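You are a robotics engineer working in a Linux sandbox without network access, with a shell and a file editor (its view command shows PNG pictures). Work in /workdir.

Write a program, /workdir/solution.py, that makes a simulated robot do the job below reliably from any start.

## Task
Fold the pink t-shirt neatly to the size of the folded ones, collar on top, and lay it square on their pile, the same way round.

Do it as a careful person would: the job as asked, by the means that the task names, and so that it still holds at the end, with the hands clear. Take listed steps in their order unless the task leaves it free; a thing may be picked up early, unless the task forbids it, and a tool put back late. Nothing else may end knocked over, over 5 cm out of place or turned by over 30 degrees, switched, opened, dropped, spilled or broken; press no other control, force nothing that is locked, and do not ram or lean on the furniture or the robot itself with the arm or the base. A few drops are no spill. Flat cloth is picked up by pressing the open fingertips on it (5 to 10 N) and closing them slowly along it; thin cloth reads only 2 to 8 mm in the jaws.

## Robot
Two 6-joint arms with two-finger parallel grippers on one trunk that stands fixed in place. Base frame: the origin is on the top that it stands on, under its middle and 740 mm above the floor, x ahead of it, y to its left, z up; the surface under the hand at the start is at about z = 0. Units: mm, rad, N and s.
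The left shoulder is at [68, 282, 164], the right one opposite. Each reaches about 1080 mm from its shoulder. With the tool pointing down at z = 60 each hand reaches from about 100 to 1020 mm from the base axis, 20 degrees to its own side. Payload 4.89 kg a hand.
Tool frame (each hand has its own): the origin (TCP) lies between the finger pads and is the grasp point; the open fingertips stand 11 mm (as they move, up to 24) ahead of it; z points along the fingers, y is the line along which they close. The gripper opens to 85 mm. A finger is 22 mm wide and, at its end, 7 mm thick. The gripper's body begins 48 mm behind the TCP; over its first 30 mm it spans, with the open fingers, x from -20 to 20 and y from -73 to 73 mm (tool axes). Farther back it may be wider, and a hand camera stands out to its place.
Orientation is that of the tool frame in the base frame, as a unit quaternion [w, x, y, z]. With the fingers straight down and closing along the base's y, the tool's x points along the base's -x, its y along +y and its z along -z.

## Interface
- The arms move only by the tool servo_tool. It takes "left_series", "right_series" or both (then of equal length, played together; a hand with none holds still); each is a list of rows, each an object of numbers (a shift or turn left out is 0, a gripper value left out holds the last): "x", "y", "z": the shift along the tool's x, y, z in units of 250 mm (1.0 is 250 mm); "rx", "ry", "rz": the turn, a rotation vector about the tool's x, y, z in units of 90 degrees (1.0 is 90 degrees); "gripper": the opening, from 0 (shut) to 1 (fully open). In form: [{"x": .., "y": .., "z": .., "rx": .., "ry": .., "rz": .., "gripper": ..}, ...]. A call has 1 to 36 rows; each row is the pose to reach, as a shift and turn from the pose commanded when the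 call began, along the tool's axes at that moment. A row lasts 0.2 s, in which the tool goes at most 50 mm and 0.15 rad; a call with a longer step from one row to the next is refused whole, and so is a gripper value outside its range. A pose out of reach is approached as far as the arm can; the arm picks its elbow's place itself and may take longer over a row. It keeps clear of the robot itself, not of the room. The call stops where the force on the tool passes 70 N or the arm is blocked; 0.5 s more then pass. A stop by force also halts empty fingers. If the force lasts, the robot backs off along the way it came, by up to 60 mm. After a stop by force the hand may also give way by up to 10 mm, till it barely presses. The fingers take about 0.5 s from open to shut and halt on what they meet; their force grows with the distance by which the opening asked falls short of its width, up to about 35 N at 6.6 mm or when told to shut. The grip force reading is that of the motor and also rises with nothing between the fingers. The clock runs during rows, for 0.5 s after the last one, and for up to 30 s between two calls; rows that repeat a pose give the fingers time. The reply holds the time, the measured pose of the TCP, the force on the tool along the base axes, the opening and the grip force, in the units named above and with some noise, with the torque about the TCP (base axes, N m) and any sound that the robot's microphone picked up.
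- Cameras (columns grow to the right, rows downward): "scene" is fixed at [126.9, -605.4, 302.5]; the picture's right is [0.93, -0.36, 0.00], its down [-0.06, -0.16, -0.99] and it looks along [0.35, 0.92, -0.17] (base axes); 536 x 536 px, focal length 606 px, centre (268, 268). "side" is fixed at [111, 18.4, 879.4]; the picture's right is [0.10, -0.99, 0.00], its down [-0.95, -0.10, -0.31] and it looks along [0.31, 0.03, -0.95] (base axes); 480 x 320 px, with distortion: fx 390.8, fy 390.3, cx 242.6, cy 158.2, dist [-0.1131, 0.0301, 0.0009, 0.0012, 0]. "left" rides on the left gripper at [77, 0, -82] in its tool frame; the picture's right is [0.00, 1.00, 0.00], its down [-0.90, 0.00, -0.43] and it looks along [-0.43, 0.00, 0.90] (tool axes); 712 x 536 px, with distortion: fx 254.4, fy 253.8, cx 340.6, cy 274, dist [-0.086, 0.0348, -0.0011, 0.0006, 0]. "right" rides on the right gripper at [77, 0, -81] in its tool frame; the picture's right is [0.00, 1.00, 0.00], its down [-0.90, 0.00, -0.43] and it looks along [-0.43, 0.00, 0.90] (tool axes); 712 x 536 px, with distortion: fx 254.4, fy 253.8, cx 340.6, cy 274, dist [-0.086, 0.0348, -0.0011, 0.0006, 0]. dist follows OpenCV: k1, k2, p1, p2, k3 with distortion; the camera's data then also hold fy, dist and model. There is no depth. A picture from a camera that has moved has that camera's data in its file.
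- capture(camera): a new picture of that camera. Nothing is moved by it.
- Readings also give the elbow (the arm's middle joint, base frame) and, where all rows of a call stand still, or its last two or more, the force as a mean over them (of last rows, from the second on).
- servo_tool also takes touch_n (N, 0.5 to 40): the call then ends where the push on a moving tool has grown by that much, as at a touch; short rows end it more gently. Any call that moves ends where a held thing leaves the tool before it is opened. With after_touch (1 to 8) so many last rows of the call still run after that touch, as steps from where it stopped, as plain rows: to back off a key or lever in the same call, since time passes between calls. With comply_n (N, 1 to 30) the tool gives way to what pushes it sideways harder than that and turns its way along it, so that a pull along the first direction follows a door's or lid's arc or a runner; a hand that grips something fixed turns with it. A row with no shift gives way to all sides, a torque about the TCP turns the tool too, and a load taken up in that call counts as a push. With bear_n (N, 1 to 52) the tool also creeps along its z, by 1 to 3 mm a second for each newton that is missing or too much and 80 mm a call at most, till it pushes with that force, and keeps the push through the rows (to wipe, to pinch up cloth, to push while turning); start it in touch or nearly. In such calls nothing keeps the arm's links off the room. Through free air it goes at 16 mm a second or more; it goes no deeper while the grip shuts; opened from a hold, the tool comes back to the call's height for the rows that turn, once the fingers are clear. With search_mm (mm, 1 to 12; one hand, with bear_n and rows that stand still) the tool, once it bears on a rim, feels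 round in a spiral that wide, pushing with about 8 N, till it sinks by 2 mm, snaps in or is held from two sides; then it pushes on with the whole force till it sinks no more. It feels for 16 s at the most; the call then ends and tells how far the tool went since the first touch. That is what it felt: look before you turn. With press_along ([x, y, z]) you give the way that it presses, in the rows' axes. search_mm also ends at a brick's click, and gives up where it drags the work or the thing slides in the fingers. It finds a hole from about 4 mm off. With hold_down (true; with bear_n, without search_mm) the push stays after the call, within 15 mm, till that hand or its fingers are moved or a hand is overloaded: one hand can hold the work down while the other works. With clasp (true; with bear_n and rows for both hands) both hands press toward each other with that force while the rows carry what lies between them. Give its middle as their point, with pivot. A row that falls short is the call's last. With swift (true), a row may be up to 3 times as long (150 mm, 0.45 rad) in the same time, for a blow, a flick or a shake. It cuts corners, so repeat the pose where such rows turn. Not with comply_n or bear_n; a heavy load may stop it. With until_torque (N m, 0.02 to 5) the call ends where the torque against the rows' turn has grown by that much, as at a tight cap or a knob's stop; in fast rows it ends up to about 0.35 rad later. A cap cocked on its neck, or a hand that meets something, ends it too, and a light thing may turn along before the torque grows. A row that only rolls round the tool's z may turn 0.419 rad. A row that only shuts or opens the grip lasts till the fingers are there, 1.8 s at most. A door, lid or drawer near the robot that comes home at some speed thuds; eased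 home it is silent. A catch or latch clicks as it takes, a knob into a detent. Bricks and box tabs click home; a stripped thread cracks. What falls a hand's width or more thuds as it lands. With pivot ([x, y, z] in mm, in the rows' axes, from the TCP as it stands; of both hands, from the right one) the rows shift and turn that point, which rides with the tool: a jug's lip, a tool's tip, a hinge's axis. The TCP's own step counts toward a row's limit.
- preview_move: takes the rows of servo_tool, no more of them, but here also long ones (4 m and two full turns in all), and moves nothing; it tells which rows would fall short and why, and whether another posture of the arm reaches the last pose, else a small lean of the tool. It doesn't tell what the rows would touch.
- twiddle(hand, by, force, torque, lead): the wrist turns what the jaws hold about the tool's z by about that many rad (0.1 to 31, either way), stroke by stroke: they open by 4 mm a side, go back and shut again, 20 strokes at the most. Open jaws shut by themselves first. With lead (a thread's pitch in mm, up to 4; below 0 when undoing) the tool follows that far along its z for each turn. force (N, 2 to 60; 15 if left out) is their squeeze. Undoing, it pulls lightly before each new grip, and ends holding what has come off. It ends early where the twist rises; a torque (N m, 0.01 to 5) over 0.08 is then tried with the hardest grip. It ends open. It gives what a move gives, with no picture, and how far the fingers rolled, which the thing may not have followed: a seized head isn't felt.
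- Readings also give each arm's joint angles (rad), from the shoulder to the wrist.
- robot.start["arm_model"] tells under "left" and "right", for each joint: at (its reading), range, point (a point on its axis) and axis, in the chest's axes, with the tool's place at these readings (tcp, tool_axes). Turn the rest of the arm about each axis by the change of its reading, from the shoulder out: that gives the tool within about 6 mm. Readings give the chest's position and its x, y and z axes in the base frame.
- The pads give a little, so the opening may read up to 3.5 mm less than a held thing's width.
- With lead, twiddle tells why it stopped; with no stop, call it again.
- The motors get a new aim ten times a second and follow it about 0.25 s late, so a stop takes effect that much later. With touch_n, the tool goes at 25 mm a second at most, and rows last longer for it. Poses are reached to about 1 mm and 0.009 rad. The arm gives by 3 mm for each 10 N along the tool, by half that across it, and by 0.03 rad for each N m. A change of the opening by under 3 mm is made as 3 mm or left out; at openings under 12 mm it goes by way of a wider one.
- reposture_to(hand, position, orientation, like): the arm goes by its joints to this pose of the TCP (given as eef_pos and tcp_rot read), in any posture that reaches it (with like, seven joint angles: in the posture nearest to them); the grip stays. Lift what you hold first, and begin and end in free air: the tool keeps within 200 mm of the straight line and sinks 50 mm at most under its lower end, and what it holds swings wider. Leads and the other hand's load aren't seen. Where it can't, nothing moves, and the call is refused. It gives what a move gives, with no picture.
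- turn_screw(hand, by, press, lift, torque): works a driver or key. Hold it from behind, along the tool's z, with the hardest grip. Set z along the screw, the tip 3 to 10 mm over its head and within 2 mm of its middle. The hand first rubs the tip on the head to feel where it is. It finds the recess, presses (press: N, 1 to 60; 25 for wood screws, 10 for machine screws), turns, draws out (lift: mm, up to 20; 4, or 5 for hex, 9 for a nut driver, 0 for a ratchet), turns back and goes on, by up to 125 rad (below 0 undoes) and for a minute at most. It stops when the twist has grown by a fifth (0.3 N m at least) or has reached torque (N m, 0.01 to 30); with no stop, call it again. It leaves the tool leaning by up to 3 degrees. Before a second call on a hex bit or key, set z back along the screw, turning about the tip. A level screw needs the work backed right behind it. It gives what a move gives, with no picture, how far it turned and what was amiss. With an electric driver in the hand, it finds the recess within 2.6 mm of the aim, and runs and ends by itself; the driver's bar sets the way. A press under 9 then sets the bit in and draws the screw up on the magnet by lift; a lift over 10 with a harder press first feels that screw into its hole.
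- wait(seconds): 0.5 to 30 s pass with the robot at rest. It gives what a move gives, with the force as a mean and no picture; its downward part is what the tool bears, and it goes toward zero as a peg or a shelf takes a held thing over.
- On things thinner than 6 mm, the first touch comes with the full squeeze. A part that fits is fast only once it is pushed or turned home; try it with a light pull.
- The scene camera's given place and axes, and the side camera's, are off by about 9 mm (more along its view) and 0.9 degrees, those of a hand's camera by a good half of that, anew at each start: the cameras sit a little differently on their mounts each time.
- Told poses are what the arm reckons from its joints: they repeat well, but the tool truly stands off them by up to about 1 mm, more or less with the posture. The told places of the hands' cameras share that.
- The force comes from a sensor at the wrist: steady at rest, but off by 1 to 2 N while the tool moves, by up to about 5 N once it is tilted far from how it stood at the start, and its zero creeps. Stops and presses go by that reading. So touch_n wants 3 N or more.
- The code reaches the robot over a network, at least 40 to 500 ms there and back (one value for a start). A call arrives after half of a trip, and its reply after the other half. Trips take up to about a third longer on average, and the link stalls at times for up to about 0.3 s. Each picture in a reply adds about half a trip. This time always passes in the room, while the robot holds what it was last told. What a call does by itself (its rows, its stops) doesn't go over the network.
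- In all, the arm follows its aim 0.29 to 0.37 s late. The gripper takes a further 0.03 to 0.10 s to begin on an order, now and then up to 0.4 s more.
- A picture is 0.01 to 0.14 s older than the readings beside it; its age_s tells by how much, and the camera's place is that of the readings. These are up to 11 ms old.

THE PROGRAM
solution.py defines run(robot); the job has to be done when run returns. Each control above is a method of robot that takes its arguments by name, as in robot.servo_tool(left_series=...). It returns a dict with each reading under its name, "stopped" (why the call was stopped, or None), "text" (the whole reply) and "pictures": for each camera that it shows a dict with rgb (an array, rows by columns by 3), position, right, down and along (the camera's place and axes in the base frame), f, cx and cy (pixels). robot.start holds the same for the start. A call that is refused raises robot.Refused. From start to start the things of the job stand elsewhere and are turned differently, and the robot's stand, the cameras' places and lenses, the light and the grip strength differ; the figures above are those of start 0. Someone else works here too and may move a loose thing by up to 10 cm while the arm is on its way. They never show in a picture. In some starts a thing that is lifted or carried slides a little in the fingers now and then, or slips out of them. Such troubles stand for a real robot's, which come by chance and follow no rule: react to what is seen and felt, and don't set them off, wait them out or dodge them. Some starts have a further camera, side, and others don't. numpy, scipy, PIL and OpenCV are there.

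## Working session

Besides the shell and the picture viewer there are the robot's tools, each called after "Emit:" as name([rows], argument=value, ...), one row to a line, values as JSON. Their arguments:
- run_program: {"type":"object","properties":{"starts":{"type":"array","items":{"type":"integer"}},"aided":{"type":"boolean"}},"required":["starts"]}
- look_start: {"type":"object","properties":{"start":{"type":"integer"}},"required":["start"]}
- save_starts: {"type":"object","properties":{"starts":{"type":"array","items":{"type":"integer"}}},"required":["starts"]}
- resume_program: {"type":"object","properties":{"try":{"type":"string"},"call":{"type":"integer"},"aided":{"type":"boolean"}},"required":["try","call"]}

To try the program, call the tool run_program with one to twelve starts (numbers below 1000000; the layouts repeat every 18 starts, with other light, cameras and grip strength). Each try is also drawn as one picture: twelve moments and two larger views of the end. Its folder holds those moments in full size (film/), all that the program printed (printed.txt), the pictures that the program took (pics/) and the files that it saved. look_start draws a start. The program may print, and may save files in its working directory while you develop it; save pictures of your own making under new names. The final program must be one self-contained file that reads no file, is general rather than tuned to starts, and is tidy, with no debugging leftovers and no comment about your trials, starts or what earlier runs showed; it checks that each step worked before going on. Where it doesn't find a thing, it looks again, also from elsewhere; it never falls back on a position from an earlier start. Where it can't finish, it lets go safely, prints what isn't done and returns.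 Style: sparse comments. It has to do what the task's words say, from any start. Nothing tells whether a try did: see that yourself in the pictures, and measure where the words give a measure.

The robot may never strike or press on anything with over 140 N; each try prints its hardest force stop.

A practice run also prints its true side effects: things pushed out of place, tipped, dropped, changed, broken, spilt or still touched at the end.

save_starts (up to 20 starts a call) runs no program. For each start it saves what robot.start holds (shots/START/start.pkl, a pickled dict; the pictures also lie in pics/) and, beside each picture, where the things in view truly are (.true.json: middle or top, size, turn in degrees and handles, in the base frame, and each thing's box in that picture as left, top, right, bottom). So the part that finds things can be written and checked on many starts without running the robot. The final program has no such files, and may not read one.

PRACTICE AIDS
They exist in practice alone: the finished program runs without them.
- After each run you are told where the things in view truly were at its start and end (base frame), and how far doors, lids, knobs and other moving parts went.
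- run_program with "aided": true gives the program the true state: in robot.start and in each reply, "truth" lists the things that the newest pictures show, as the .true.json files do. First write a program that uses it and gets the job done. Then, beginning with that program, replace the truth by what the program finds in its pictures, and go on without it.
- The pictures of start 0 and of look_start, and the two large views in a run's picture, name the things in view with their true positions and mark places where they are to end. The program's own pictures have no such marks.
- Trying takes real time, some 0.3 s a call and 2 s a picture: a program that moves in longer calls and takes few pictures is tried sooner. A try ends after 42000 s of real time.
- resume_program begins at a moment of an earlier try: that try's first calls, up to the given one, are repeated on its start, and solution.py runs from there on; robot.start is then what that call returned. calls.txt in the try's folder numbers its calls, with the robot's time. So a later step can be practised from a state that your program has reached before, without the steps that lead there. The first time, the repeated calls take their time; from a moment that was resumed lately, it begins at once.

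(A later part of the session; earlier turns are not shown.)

View /workdir/view/o.png

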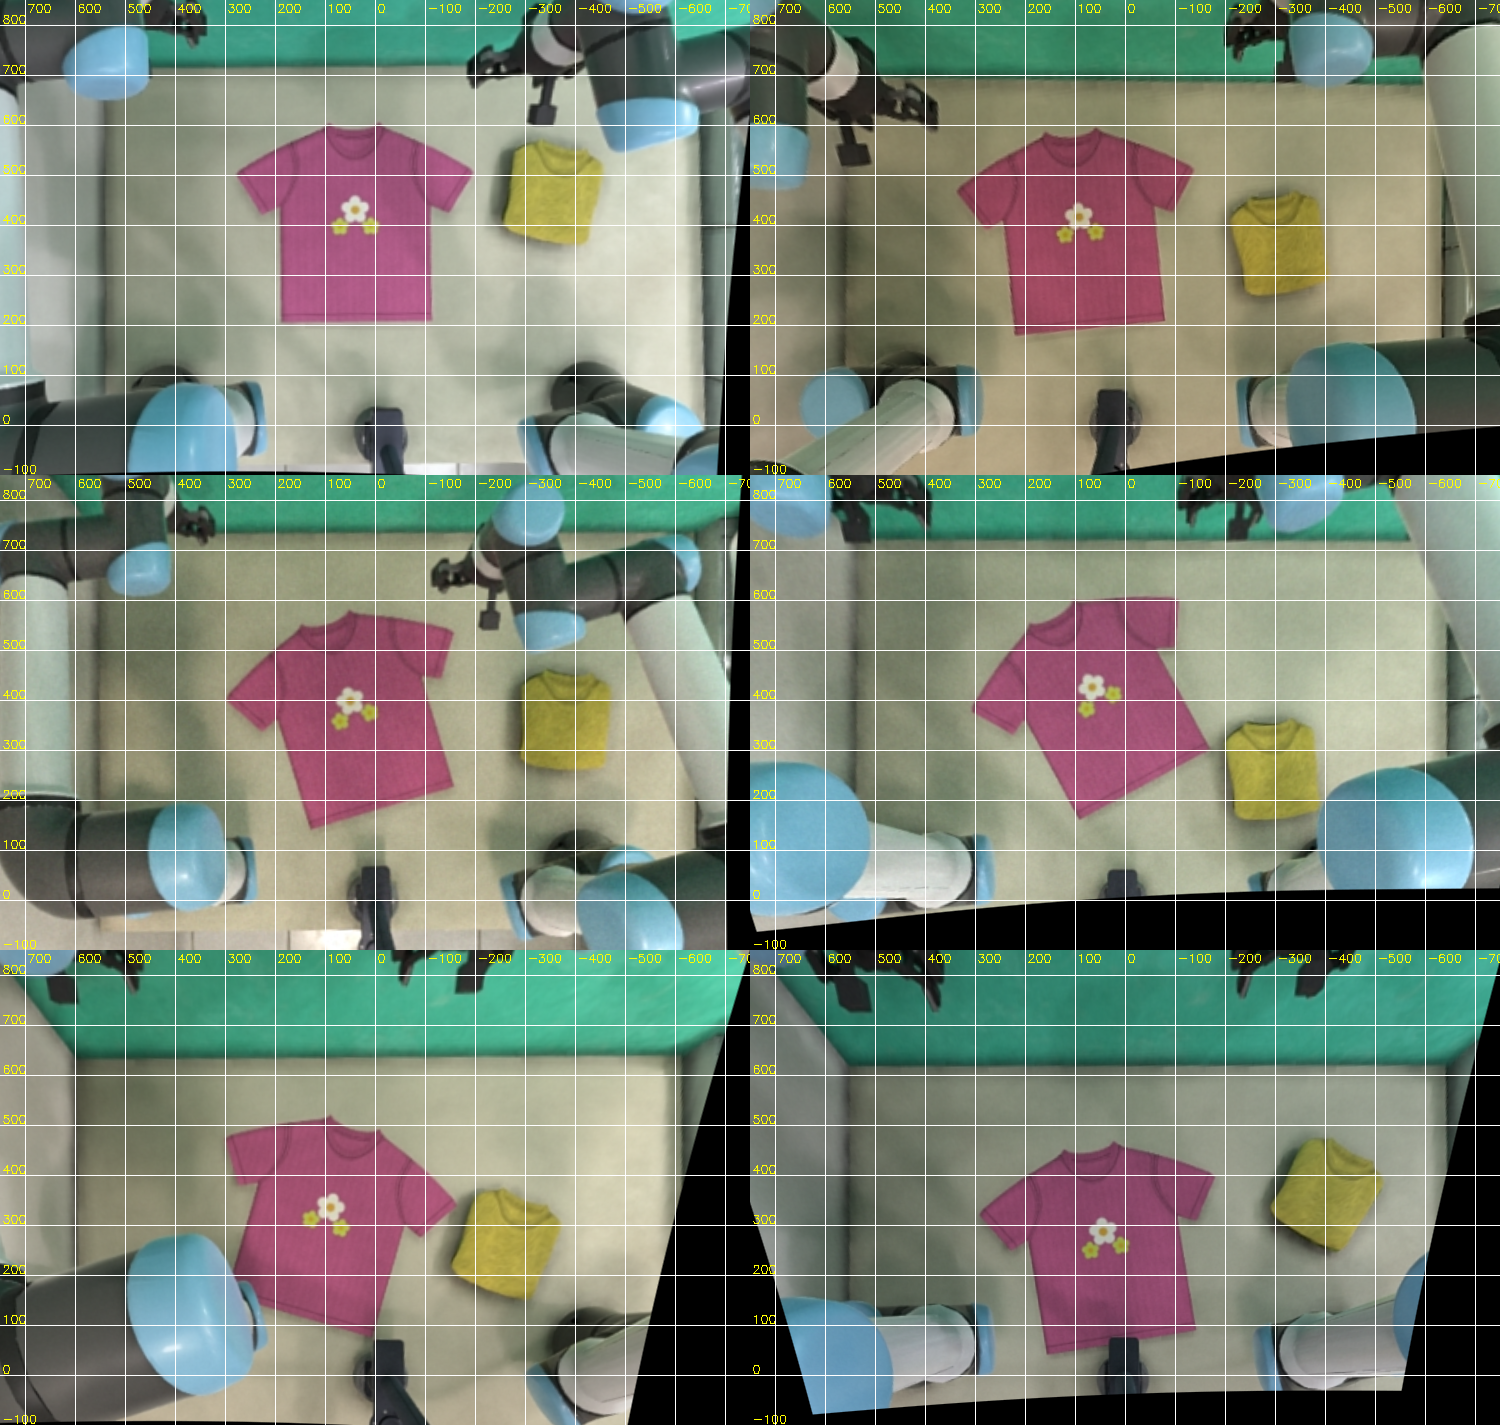

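```bash
cd /workdir; cat > dev/lib0.py <<'EOF'
import numpy as np, time
from scipy.spatial.transform import Rotation as Rot

HANDS=("left","right")
def down(yaw=0.0):
    return Rot.from_euler("z",yaw)*Rot.from_quat([0,1,0,0])

class Rig:
    def __init__(s,robot):
        s.robot=robot; s.take(robot.start)
        s.cmd={h:(s.pos(h),s.rot(h)) for h in HANDS}
        s.grip={h:s.last[h+"_grip_width"] for h in HANDS}
    def take(s,r):
        if "left_eef_pos" in r: s.last=r
        return r
    def pos(s,h): return np.array(s.last[h+"_eef_pos"],float)
    def rot(s,h):
        w,x,y,z=s.last[h+"_tcp_rot"]; return Rot.from_quat([x,y,z,w])
    def rows(s,h,poses):
        p0,r0=s.cmd[h]; out=[]
        for p,r,g in poses:
            d=r0.inv().apply(np.asarray(p,float)-p0)/250; v=(r0.inv()*r).as_rotvec()/(np.pi/2)
            row=dict(x=d[0],y=d[1],z=d[2],rx=v[0],ry=v[1],rz=v[2])
            if g is not None: row["gripper"]=min(1,max(0,g/85))
            out.append({k:float(a) for k,a in row.items()})
        return out
    def play(s,plans,tag="",**kw):
        n=len(next(iter(plans.values())))
        for i in range(0,n,36):
            part={h:p[i:i+36] for h,p in plans.items()}
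            t0=time.time()
            r=s.take(s.robot.servo_tool(**{h+"_series":s.rows(h,p) for h,p in part.items()},**kw))
            for h,p in part.items():
                if r["stopped"] or kw: s.cmd[h]=(s.pos(h),s.rot(h))
                else: s.cmd[h]=(np.array(p[-1][0],float),p[-1][1])
            print(tag,"t",r["t"],"stop",r["stopped"],*[(h,r[h+"_eef_pos"],r[h+"_contact_force"],r[h+"_grip_width"],r[h+"_grasp_force"]) for h in part], list(r.get("pictures",{})))
            extra=[l for l in r["text"].split("\n") if not l.startswith(("t:","left_","right_","chest"))]
            if extra: print("   ",extra)
            if r["stopped"]: break
        return r
    def go(s,step=45,tag="",grip=None,**targets):
        n=1
        for h,(p,r) in targets.items():
            p0,r0=s.cmd[h]
            n=max(n,np.linalg.norm(np.asarray(p)-p0)/step,(r0.inv()*r).magnitude()/0.14)
        n=int(np.ceil(n)); plans={}
        for h,(p,r) in targets.items():
            p0,r0=s.cmd[h]; v=(r0.inv()*r).as_rotvec()
            plans[h]=[(p0+(np.asarray(p)-p0)*k/n,r0*Rot.from_rotvec(v*k/n),grip) for k in range(1,n+1)]
        return s.play(plans,tag)
    def snap(s,*cams):
        return [s.robot.capture(camera=c) for c in cams]
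EOF
cat > dev/e1.py <<'EOF'
def run(robot):
    g=Rig(robot)
    t=[x for x in robot.start["truth"] if x["name"].startswith("pink")][0] if isinstance(robot.start["truth"],list) else None
    print(robot.start["truth"])
    c=np.array(t["own_corners"])[:,:2]; hem=(c[0]+c[1])/2; U=np.array(t["neck"][:2])-hem; U/=np.linalg.norm(U); V=np.array([-U[1],U[0]])
    a=np.arctan2(U[1],U[0])
    P=lambda u,v,z: np.r_[hem+u*U+v*V,z]
    RL,RR=down(a-np.pi/2),down(a+np.pi/2)
    g.go(left=(P(300,150,200),down(0)),right=(P(300,-150,200),down(0)),tag="in")
    g.go(left=(P(335,100,45),RL),right=(P(335,-100,45),RR),grip=50,tag="above")
    g.snap("scene","side")
    hold=lambda n,gr: {h:[(g.cmd[h][0],g.cmd[h][1],x) for x in gr] for h in HANDS}
    g.play(hold(0,[50]*10),tag="bear",bear_n=7)
    g.snap("scene")
    g.play(hold(0,list(np.linspace(46,0,12))+[0,0]),tag="shut",bear_n=7)
    g.snap("scene","left")
    g.go(left=(P(335,100,100),RL),right=(P(335,-100,100),RR),step=20,tag="lift")
    g.snap("scene","side","left")
    g.go(left=(P(300,100,430),RL),right=(P(300,-100,430),RR),step=30,tag="lift2")
    g.snap("scene","side")
    g.go(left=(P(370,100,380),RL),right=(P(370,-100,380),RR),step=20,tag="fw")
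    g.snap("scene","side")
    g.go(left=(P(20,100,35),RL),right=(P(20,-100,35),RR),step=20,tag="lay")
    g.snap("scene","side")
    g.play(hold(0,[20,40,50]),tag="open")
    g.go(left=(P(20,100,200),RL),right=(P(20,-100,200),RR),step=30,tag="up")
    g.go(left=(P(200,300,300),down(0)),right=(P(200,-300,300),down(0)),tag="away")
    g.snap("scene","side","left","right")
EOF
cat dev/lib0.py dev/e1.py > solution.py
```

```text
(no output)
```

Emit:
run_program(starts=[5], aided=true)

```text
start 5: the program ran to its end; ended at 33 s after 29 calls; force stops 0; side effects: none; picture: runs/003_start5/film.png
truly, at the start (base frame, mm): pink t-shirt middle [423.0, 42.0, 2.0], its own corners (two of the hem, then the upper outer ends) [[218.0, 192.0, 2.0], [218.0, -109.0, 2.0], [524.0, -188.0, 3.0], [523.0, 272.0, 3.0]], the middle of its top edge [603.0, 42.0, 2.0], 100% lying open; folded t-shirt middle [472.0, -341.0, 30.0], turned -103.0 degrees; folded t-shirt middle [474.0, -349.0, 10.0], turned -105.0 degrees
truly, at the end (base frame, mm): pink t-shirt middle [346.0, 44.0, 6.0], its own corners (two of the hem, then the upper outer ends) [[531.0, 192.0, 6.0], [520.0, -90.0, 12.0], [318.0, -103.0, 28.0], [328.0, 185.0, 19.0]], the middle of its top edge [271.0, 44.0, 6.0], 77% lying open; folded t-shirt middle [472.0, -341.0, 30.0], turned -103.0 degrees; folded t-shirt middle [474.0, -349.0, 10.0], turned -105.0 degrees
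, 7.1], 3.6, 40.0) []
    ["left joints allow a turn about the tool's z of: [1.745, -4.363]", "right joints allow a turn about the tool's z of: [4.189, -1.745]"]
lift t 13.7 stop None ('left', [551.6, 142.9, 96.5], [0.4, -0.3, -0.2], 4.0, 39.8) ('right', [552.7, -58.0, 97.6], [0.0, 0.7, -0.4], 3.6, 39.3) []
    ["left joints allow a turn about the tool's z of: [1.745, -4.363]", "right joints allow a turn about the tool's z of: [4.189, -1.745]"]
lift2 t 17.2 stop None ('left', [516.3, 142.3, 426.5], [0.7, -0.2, -0.2], 4.0, 40.3) ('right', [518.0, -56.2, 427.1], [0.0, 0.1, -0.9], 3.6, 39.9) []
    ["left joints allow a turn about the tool's z of: [1.745, -4.189]", "right joints allow a turn about the tool's z of: [4.189, -1.92]"]
fw t 19.1 stop None ('left', [585.9, 143.1, 376.2], [0.3, -0.2, -0.1], 4.0, 40.3) ('right', [588.3, -56.7, 377.5], [-0.6, 0.6, 0.1], 3.6, 40.4) []
    ["left joints allow a turn about the tool's z of: [1.745, -4.363]", "right joints allow a turn about the tool's z of: [4.189, -1.745]"]
lay t 25.1 stop None ('left', [237.7, 141.3, 32.2], [1.6, -0.3, 3.3], 4.0, 39.8) ('right', [237.5, -59.3, 33.4], [0.5, 1.0, 1.6], 3.6, 39.9) []
    ["left joints allow a turn about the tool's z of: [1.92, -4.014]", "right joints allow a turn about the tool's z of: [3.84, -2.269]"]
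open t 27.3 stop None ('left', [237.0, 142.1, 30.9], [0.6, 0.4, 0.2], 50.1, 0.0) ('right', [237.3, -59.7, 33.1], [0.4, -0.2, 0.1], 49.7, 0.0) []
    ["left joints allow a turn about the tool's z of: [1.92, -4.014]", "right joints allow a turn about the tool's z of: [3.84, -2.269]"]
up t 29.8 stop stopped in row 6 (left hand): the arm was blocked (forearm on something outside); the commanded pose is now the measured one ('left', [236.5, 130.0, 136.2], [0.5, 0.3, 0.0], 50.1, 0.1) ('right', [237.5, -58.6, 138.8], [0.2, 0.2, 0.6], 49.7, 0.0) []
    ["left joints allow a turn about the tool's z of: [2.094, -4.014]", "right joints allow a turn about the tool's z of: [3.84, -2.269]", 'the left forearm leant on something, up to 25 N', 'stops so far: 1', 'stopped in row 6 (left hand): the arm was blocked (forearm on something outside); the commanded pose is now the measured one']
away t 32.8 stop None ('left', [417.0, 342.4, 300.6], [0.2, 0.4, -0.3], 50.1, 0.0) ('right', [418.5, -259.0, 299.9], [-0.1, 0.0, -0.2], 49.7, 0.0) []
    ["left joints allow a turn about the tool's z of: [2.793, -3.142]", "right joints allow a turn about the tool's z of: [2.967, -3.142]", 'stops so far: 1']
```

```bash
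cd /workdir; cat runs/003_start5/printed.txt | grep -v "joints allow" | head -30; ls runs/003_start5 runs/003_start5/*/; cat runs/003_start5/calls.txt
```

```text
[{'name': 'pink t-shirt', 'centre': [423.0, 42.0, 2.0], 'corners': [[523.0, 272.0, 3.0], [218.0, 192.0, 2.0], [218.0, -109.0, 2.0], [524.0, -188.0, 3.0]], 'top_z': 9.0, 'own_corners': [[218.0, 192.0, 2.0], [218.0, -109.0, 2.0], [524.0, -188.0, 3.0], [523.0, 272.0, 3.0]], 'lies_open': 1.0, 'neck': [603.0, 42.0, 2.0]}, {'name': 'folded t-shirt', 'centre': [472.0, -341.0, 30.0], 'size': [180.0, 199.0, 20.0], 'yaw': -103.0, 'tilt': 0, 'foot_top_z': [20.0, 41.0]}, {'name': 'folded t-shirt', 'centre': [474.0, -349.0, 10.0], 'size': [180.0, 199.0, 20.0], 'yaw': -105.0, 'tilt': 0, 'foot_top_z': [-2.0, 22.0]}]
in t 2.0 stop None ('left', [517.5, 191.8, 200.0], [0.5, 0.3, 0.5], 85.2, 0.1) ('right', [518.1, -108.3, 200.3], [0.2, 0.1, 0.2], 85.2, 0.1) []
above t 5.1 stop None ('left', [553.3, 141.8, 45.1], [0.1, 0.0, 0.2], 50.4, 0.0) ('right', [553.4, -58.2, 44.8], [0.0, 0.1, -0.1], 50.1, 0.1) []
bear t 8.1 stop None ('left', [553.6, 142.0, 22.7], [-0.1, 0.7, 7.1], 50.4, 1.0) ('right', [553.2, -58.4, 23.2], [-1.1, -0.2, 8.3], 50.4, 1.0) []
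shut t 11.9 stop None ('left', [553.6, 140.9, 26.2], [-1.4, 0.3, 7.3], 4.0, 39.6) ('right', [553.5, -57.7, 26.4], [-0.6, 1.4, 7.1], 3.6, 40.0) []
lift t 13.7 stop None ('left', [551.6, 142.9, 96.5], [0.4, -0.3, -0.2], 4.0, 39.8) ('right', [552.7, -58.0, 97.6], [0.0, 0.7, -0.4], 3.6, 39.3) []
lift2 t 17.2 stop None ('left', [516.3, 142.3, 426.5], [0.7, -0.2, -0.2], 4.0, 40.3) ('right', [518.0, -56.2, 427.1], [0.0, 0.1, -0.9], 3.6, 39.9) []
fw t 19.1 stop None ('left', [585.9, 143.1, 376.2], [0.3, -0.2, -0.1], 4.0, 40.3) ('right', [588.3, -56.7, 377.5], [-0.6, 0.6, 0.1], 3.6, 40.4) []
lay t 25.1 stop None ('left', [237.7, 141.3, 32.2], [1.6, -0.3, 3.3], 4.0, 39.8) ('right', [237.5, -59.3, 33.4], [0.5, 1.0, 1.6], 3.6, 39.9) []
open t 27.3 stop None ('left', [237.0, 142.1, 30.9], [0.6, 0.4, 0.2], 50.1, 0.0) ('right', [237.3, -59.7, 33.1], [0.4, -0.2, 0.1], 49.7, 0.0) []
up t 29.8 stop stopped in row 6 (left hand): the arm was blocked (forearm on something outside); the commanded pose is now the measured one ('left', [236.5, 130.0, 136.2], [0.5, 0.3, 0.0], 50.1, 0.1) ('right', [237.5, -58.6, 138.8], [0.2, 0.2, 0.6], 49.7, 0.0) []
away t 32.8 stop None ('left', [417.0, 342.4, 300.6], [0.2, 0.4, -0.3], 50.1, 0.0) ('right', [418.5, -259.0, 299.9], [-0.1, 0.0, -0.2], 49.7, 0.0) []
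runs/003_start5:
calls.txt
film
film.png
pics
printed.txt
solution.py

runs/003_start5/film/:
00_0s.png
01_5s.png
02_5s.png
03_8s.png
04_12s.png
05_14s.png
06_19s.png
07_25s.png
08_25s.png
09_33s.png
10_33s.png
11_33s.png

runs/003_start5/pics/:
000_left.json
000_left.png
000_right.json
000_right.png
000_scene.json
000_scene.png
000_side.json
000_side.png
004_scene.json
004_scene.png
005_side.json
005_side.png
007_scene.json
007_scene.png
009_scene.json
009_scene.png
010_left.json
010_left.png
012_scene.json
012_scene.png
013_side.json
013_side.png
014_left.json
014_left.png
016_scene.json
016_scene.png
017_side.json
017_side.png
019_scene.json
019_scene.png
020_side.json
020_side.png
023_scene.json
023_scene.png
024_side.json
024_side.png
029_scene.json
029_scene.png
030_side.json
030_side.png
031_left.json
031_left.png
032_right.json
032_right.png
1 2.0 s servo_tool
2 5.1 s servo_tool
3 5.2 s capture
4 5.3 s capture
5 8.1 s servo_tool
6 8.2 s capture
7 11.9 s servo_tool
8 12.0 s capture
9 12.1 s capture
10 13.7 s servo_tool
11 13.8 s capture
12 13.9 s capture
13 14.0 s capture
14 17.2 s servo_tool
15 17.3 s capture
16 17.4 s capture
17 19.1 s servo_tool
18 19.2 s capture
19 19.4 s capture
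20 25.1 s servo_tool
21 25.2 s capture
22 25.3 s capture
23 27.3 s servo_tool
24 29.8 s servo_tool
25 32.8 s servo_tool
26 32.9 s capture
27 33.1 s capture
28 33.2 s capture
29 33.3 s capture
```

View /workdir/runs/003_start5/film.png

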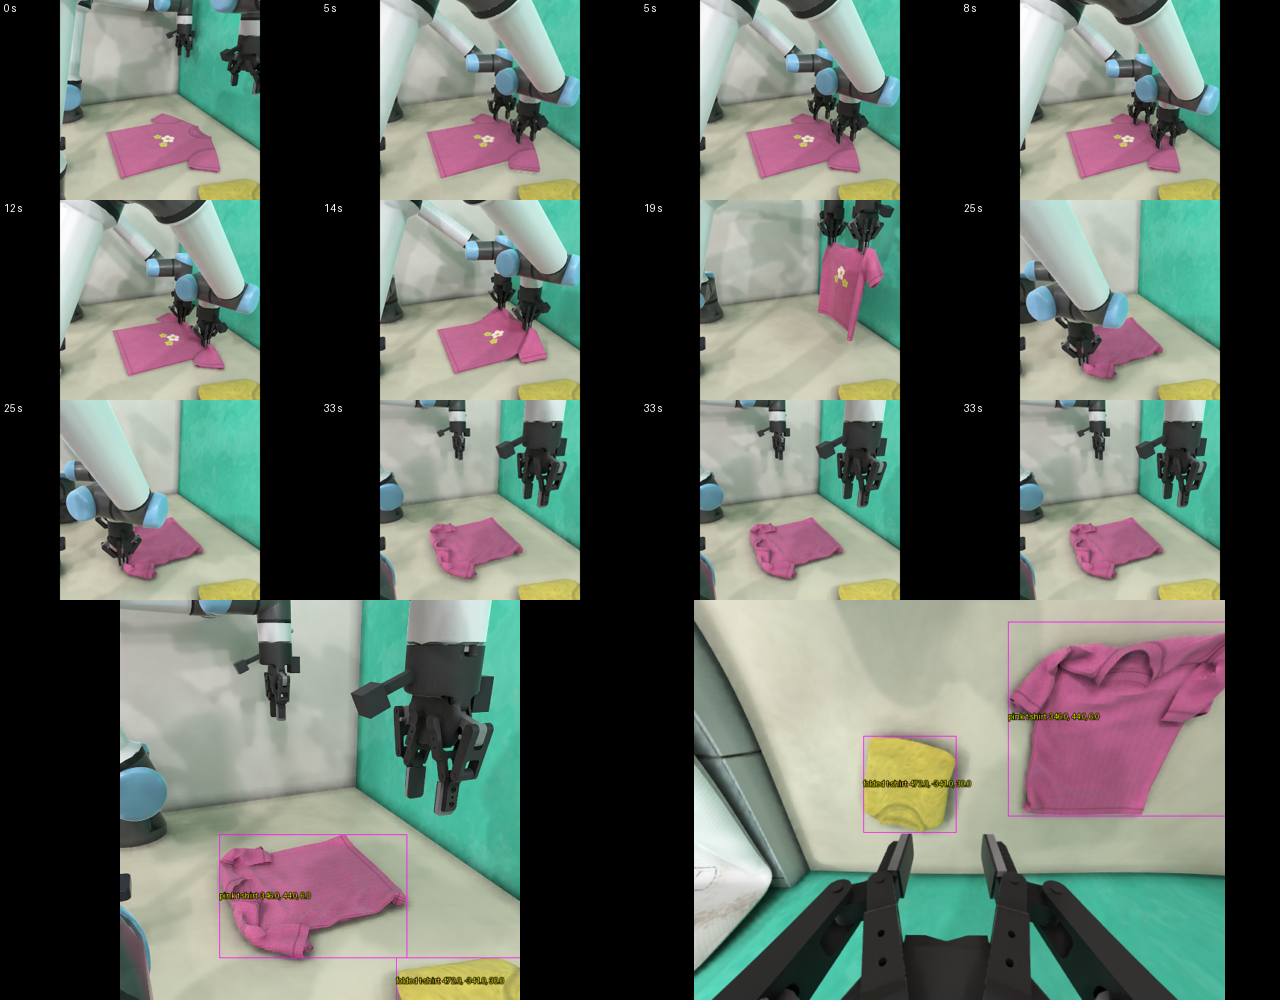

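```bash
cd /workdir; cat > dev/sheet.py <<'EOF'
import sys,cv2,numpy as np,glob
# sheet.py out cols height files...
out,cols,h=sys.argv[1],int(sys.argv[2]),int(sys.argv[3])
ims=[]
for f in sys.argv[4:]:
    im=cv2.imread(f); im=cv2.resize(im,(int(im.shape[1]*h/im.shape[0]),h),interpolation=cv2.INTER_CUBIC)
    cv2.putText(im,'/'.join(f.split('/')[-3::2])[:-4],(3,14),0,.45,(0,255,255),1); ims.append(im)
rows=[np.hstack(ims[i:i+cols]) for i in range(0,len(ims),cols)]
W=max(r.shape[1] for r in rows)
cv2.imwrite(out,np.vstack([np.pad(r,((0,0),(0,W-r.shape[1]),(0,0))) for r in rows]))
EOF
p=runs/003_start5/pics; python3 dev/sheet.py view/a.png 3 536 $p/009_scene.png $p/012_scene.png $p/016_scene.png $p/019_scene.png $p/023_scene.png $p/029_scene.png;  python3 dev/sheet.py view/b.png 2 536 $p/010_left.png $p/014_left.png $p/031_left.png $p/030_side.png
```

```text
(no output)
```

View /workdir/view/a.png

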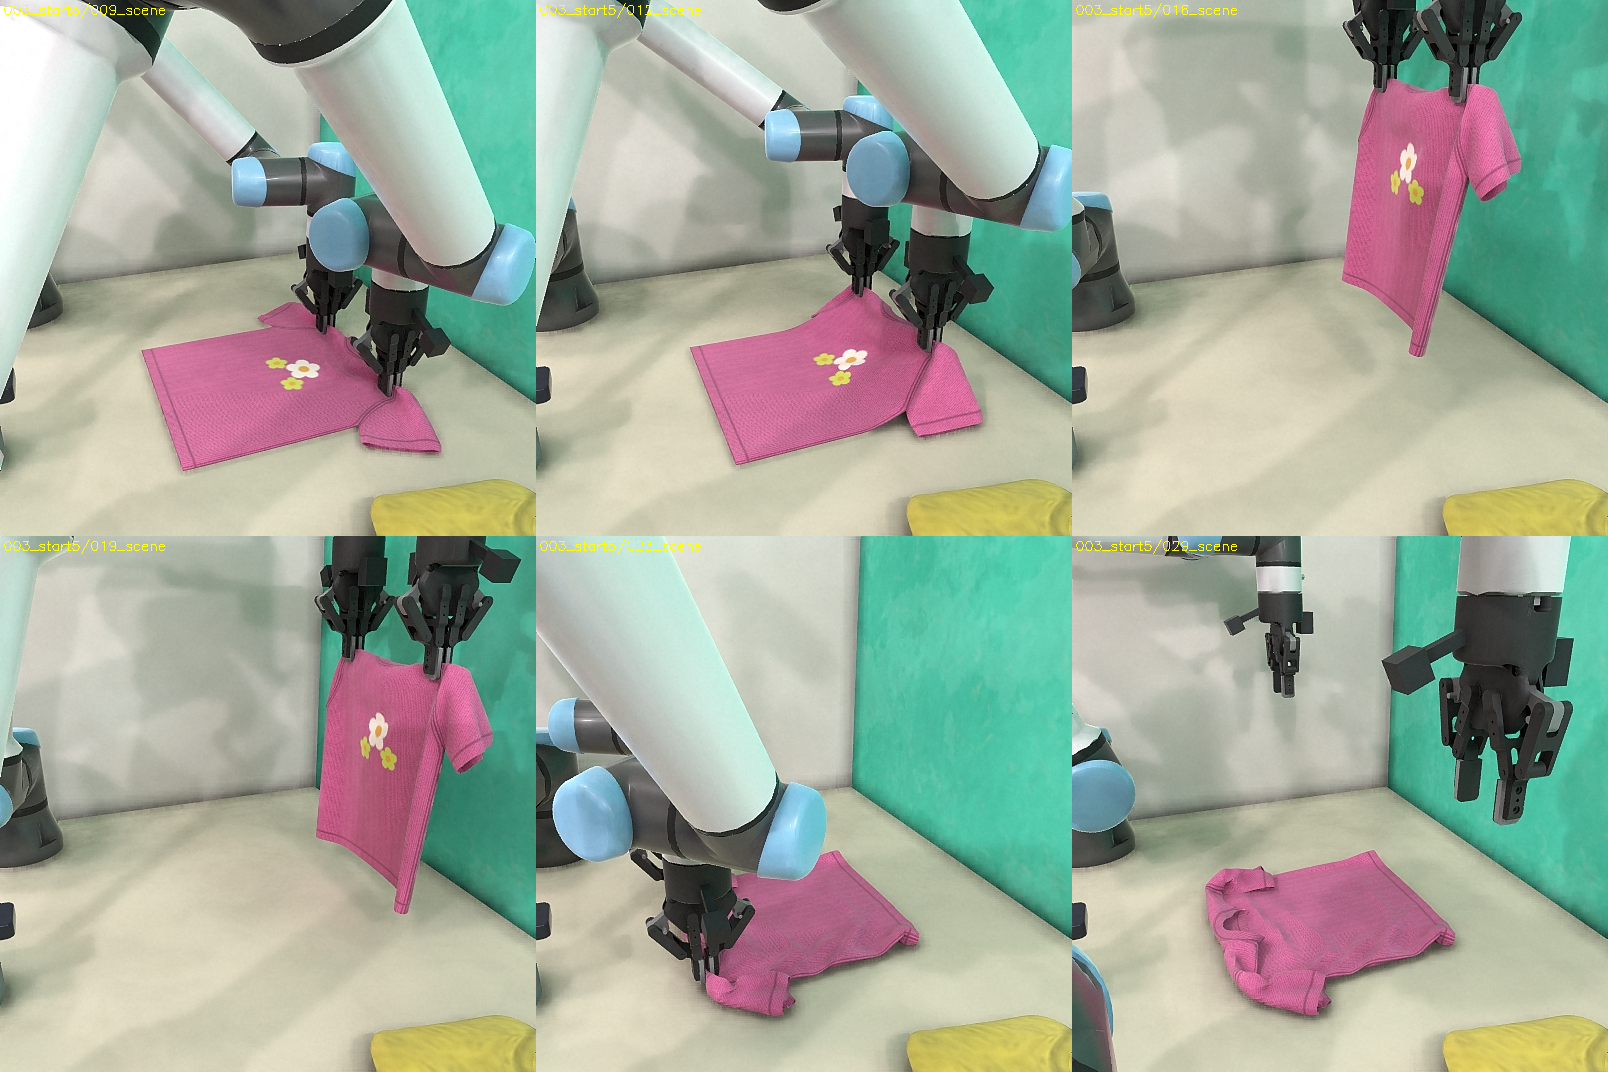

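View /workdir/view/b.png

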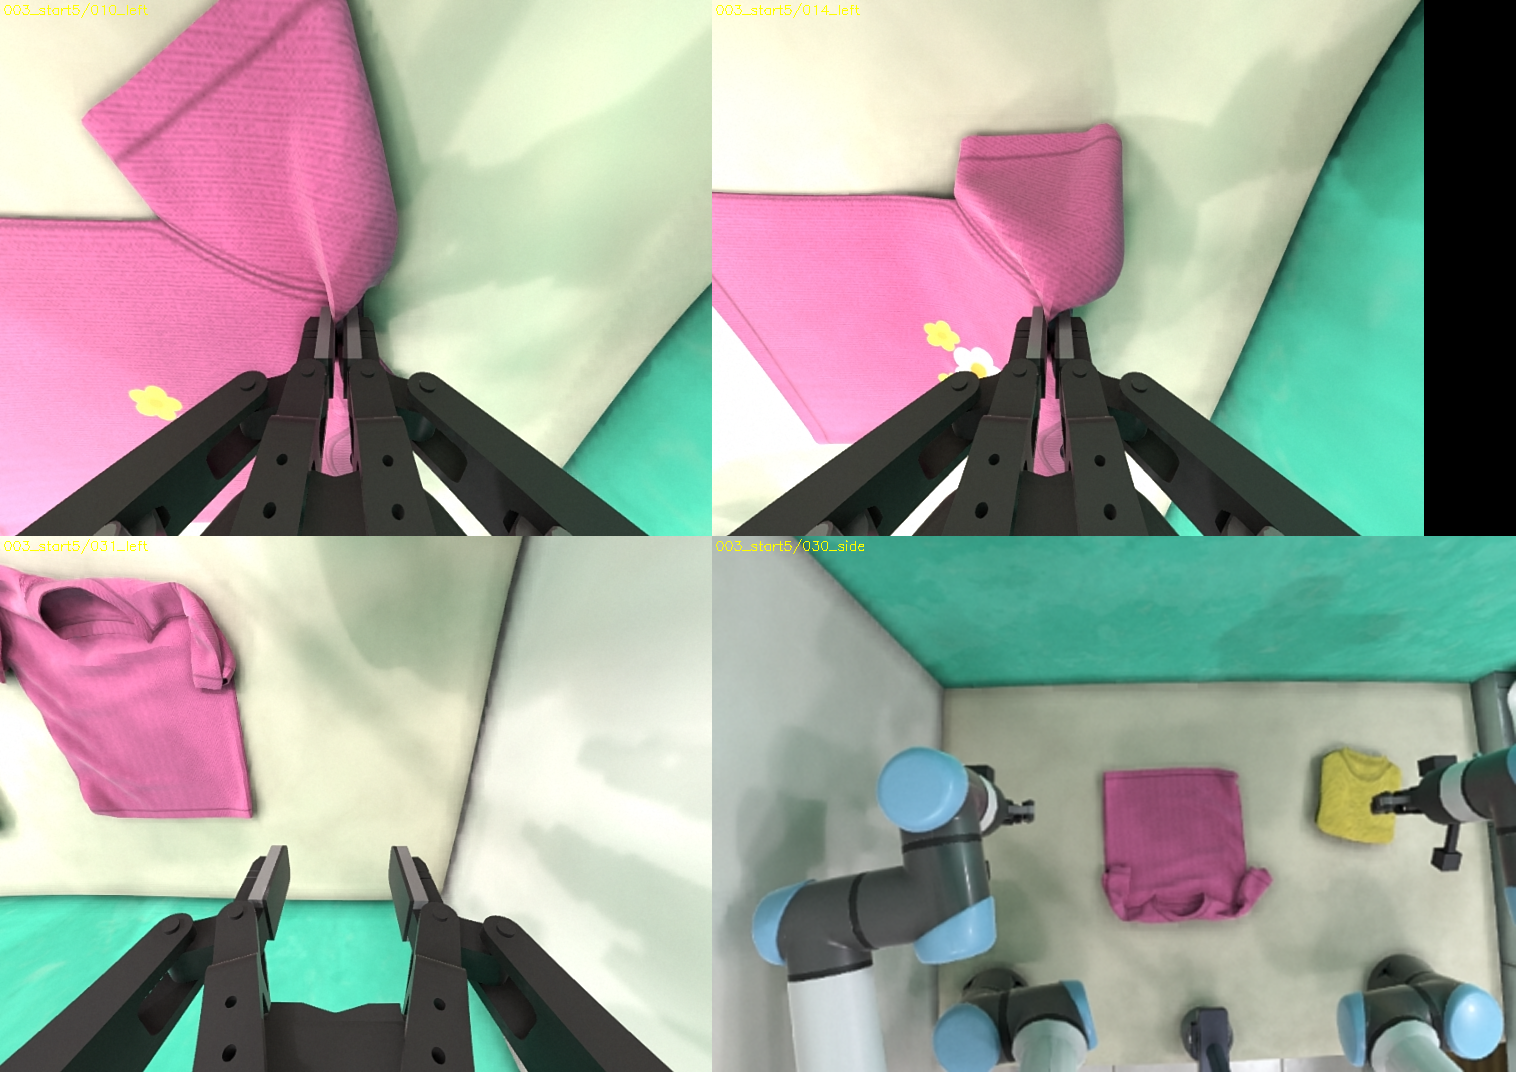

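```bash
cd /workdir; which gcc g++ cc clang; python3 -c "import numba" ; pip list 2>/dev/null | head -30
cat >> dev/lib0.py <<'EOF'

def ease(n):
    t=np.arange(1,n+1)/n
    return t*t*(3-2*t)
def truth(r,name):
    return [x for x in r.get("truth",[]) if x["name"].startswith(name)]
class Frame:
    def __init__(s,o,a):
        s.o=np.array(o[:2],float); s.a=a; s.U=np.array([np.cos(a),np.sin(a)]); s.V=np.array([-s.U[1],s.U[0]])
    def __call__(s,u,v,z): return np.r_[s.o+u*s.U+v*s.V,z]
def polyline(keys,step):
    keys=np.array(keys,float); d=np.r_[0,np.cumsum(np.linalg.norm(np.diff(keys[:,:3],axis=0),axis=1))]
    n=max(2,int(np.ceil(d[-1]/step*1.5)))
    return np.array([np.interp(ease(n)*d[-1],d,k) for k in keys.T]).T
EOF
sed -i 's/not l.startswith(("t:","left_","right_","chest"))/not l.startswith(("t:","left_","right_","chest","left joints","right joints"))/; s/print(tag,"t",r\["t"\],/print(tag,"t",r["t"],"real",round(time.time()-t0),/' dev/lib0.py
cat > dev/e2.py <<'EOF'
def run(robot):
    g=Rig(robot)
    key=round(robot.start["left_eef_pos"][2])
    var={286:dict(op=40,tilt=0,drag=50),287:dict(op=40,tilt=0,drag=50),306:dict(op=40,tilt=.6,drag=50),233:dict(op=28,tilt=.6,drag=90)}[key]
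    print(var)
    t=truth(robot.start,"pink")[0]
    pile=max(truth(robot.start,"folded"),key=lambda x:x["centre"][2])
    c=np.array(t["own_corners"])[:,:2]; hem=(c[0]+c[1])/2; U=np.array(t["neck"][:2])-hem
    F=Frame(hem,np.arctan2(U[1],U[0])); op=var["op"]
    def pinch(op):
        gr=[op]*4+list(np.linspace(op,0,9)[1:])+[0]
        g.play({h:[(g.cmd[h][0],g.cmd[h][1],x) for x in gr] for h in HANDS},tag="pinch",bear_n=7)
    def both(path,half,yaws,tiltaxis,tag):
        # path rows: x,y,z,heading,tilt ; half: offset of left hand in heading frame
        plans={h:[] for h in HANDS}
        for x,y,z,a,tl in path:
            f=Frame((x,y),a)
            for h,sg in zip(HANDS,(1,-1)):
                R=Rot.from_euler("z",a)*Rot.from_rotvec(np.array(tiltaxis)*tl)*down(yaws[h])
                tip=f(sg*half[0],sg*half[1],z)
                plans[h].append((tip-R.apply([0,0,24]),R,None))
        return g.play(plans,tag)
    def release(op=20):
        plans={}
        for h in HANDS:
            p,R=g.cmd[h]; back=-R.apply([0,0,1])
            plans[h]=[(p,R,op*.6),(p,R,op),(p,R,op),(p+back*10,R,op),(p+back*30,R,op),(p+back*60,R,op),(p+back*90,R,op)]
        g.play(plans,"release")
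    g.go(left=(F(345,-92,130),down(F.a)),right=(F(25,-92,130),down(F.a)),grip=op,tag="in")
    g.go(left=(F(345,-92,30),down(F.a)),right=(F(25,-92,30),down(F.a)),step=35,tag="above")
    pinch(op)
    g.snap("right")
    S=Frame((200,60),0.0)
    yaws=dict(left=0,right=0); half=(161,0); ax=(1,0,0)
    d=var["drag"]; tl=var["tilt"]; j=op/2
    top=S(185,-60-d,330)
    both(polyline([[*F(185,-92,4),F.a,0],[*F(185,-85,40),F.a,0],[*F(185,-20,200),F.a,0],[*top,S.a,0]],45),half,yaws,ax,"lift")
    g.snap("scene","right")
    both(polyline([[*top,0,0],[*S(185,-45-d,300),0,0],[*S(185,110,150),0,0]],40),half,yaws,ax,"S1")
    g.snap("scene","right")
    both(polyline([[*S(185,110,150),0,0],[*S(185,70,150),0,0],[*S(185,-92+j,14),0,tl]],35),half,yaws,ax,"S2")
    g.snap("right")
    release()
    g.go(left=(S(300,200,300),down(-.5)),right=(S(130,-100,300),down(.5)),tag="look")
    r=g.snap("side","left","right","scene")
    print(truth(r[0],"pink"))
    yaws=dict(left=-np.pi/2,right=np.pi/2)
    g.go(left=(S(190,80,130),down(-np.pi/2)),right=(S(190,-80,130),down(np.pi/2)),grip=op,tag="in2")
    g.go(left=(S(190,80,36),down(-np.pi/2)),right=(S(190,-80,36),down(np.pi/2)),step=35,tag="above2")
    pinch(op)
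    Pf=Frame(pile["centre"],np.radians(pile["yaw"]+90)); ax=(0,-1,0); half=(0,80)
    top=Pf(115,0,245)
    both(polyline([[*S(190,0,8),0,0],[*S(200,0,50),0,0],[*S(290,0,250),0,0]],40),half,yaws,ax,"lift2")
    g.snap("scene")
    both(polyline([[*S(290,0,250),0,0],[*top,Pf.a,0]],45),half,yaws,ax,"carry")
    g.snap("scene","right")
    both(polyline([[*top,Pf.a,0],[*Pf(100,0,215),Pf.a,0],[*Pf(-100+j,0,58),Pf.a,tl]],35),half,yaws,ax,"lay")
    release()
    g.go(left=(np.array([400,150,300]),down(0)),right=(Pf(30,0,260),down(Pf.a)),tag="look")
    r=g.snap("side","right","scene")
EOF
cat dev/lib0.py dev/e2.py > solution.py
```

```text
which: no gcc in (/usr/local/sbin:/usr/local/bin:/usr/sbin:/usr/bin:/sbin:/bin)
which: no g++ in (/usr/local/sbin:/usr/local/bin:/usr/sbin:/usr/bin:/sbin:/bin)
which: no cc in (/usr/local/sbin:/usr/local/bin:/usr/sbin:/usr/bin:/sbin:/bin)
which: no clang in (/usr/local/sbin:/usr/local/bin:/usr/sbin:/usr/bin:/sbin:/bin)
Traceback (most recent call last):
  File "<string>", line 1, in <module>
    import numba
ModuleNotFoundError: No module named 'numba'
```

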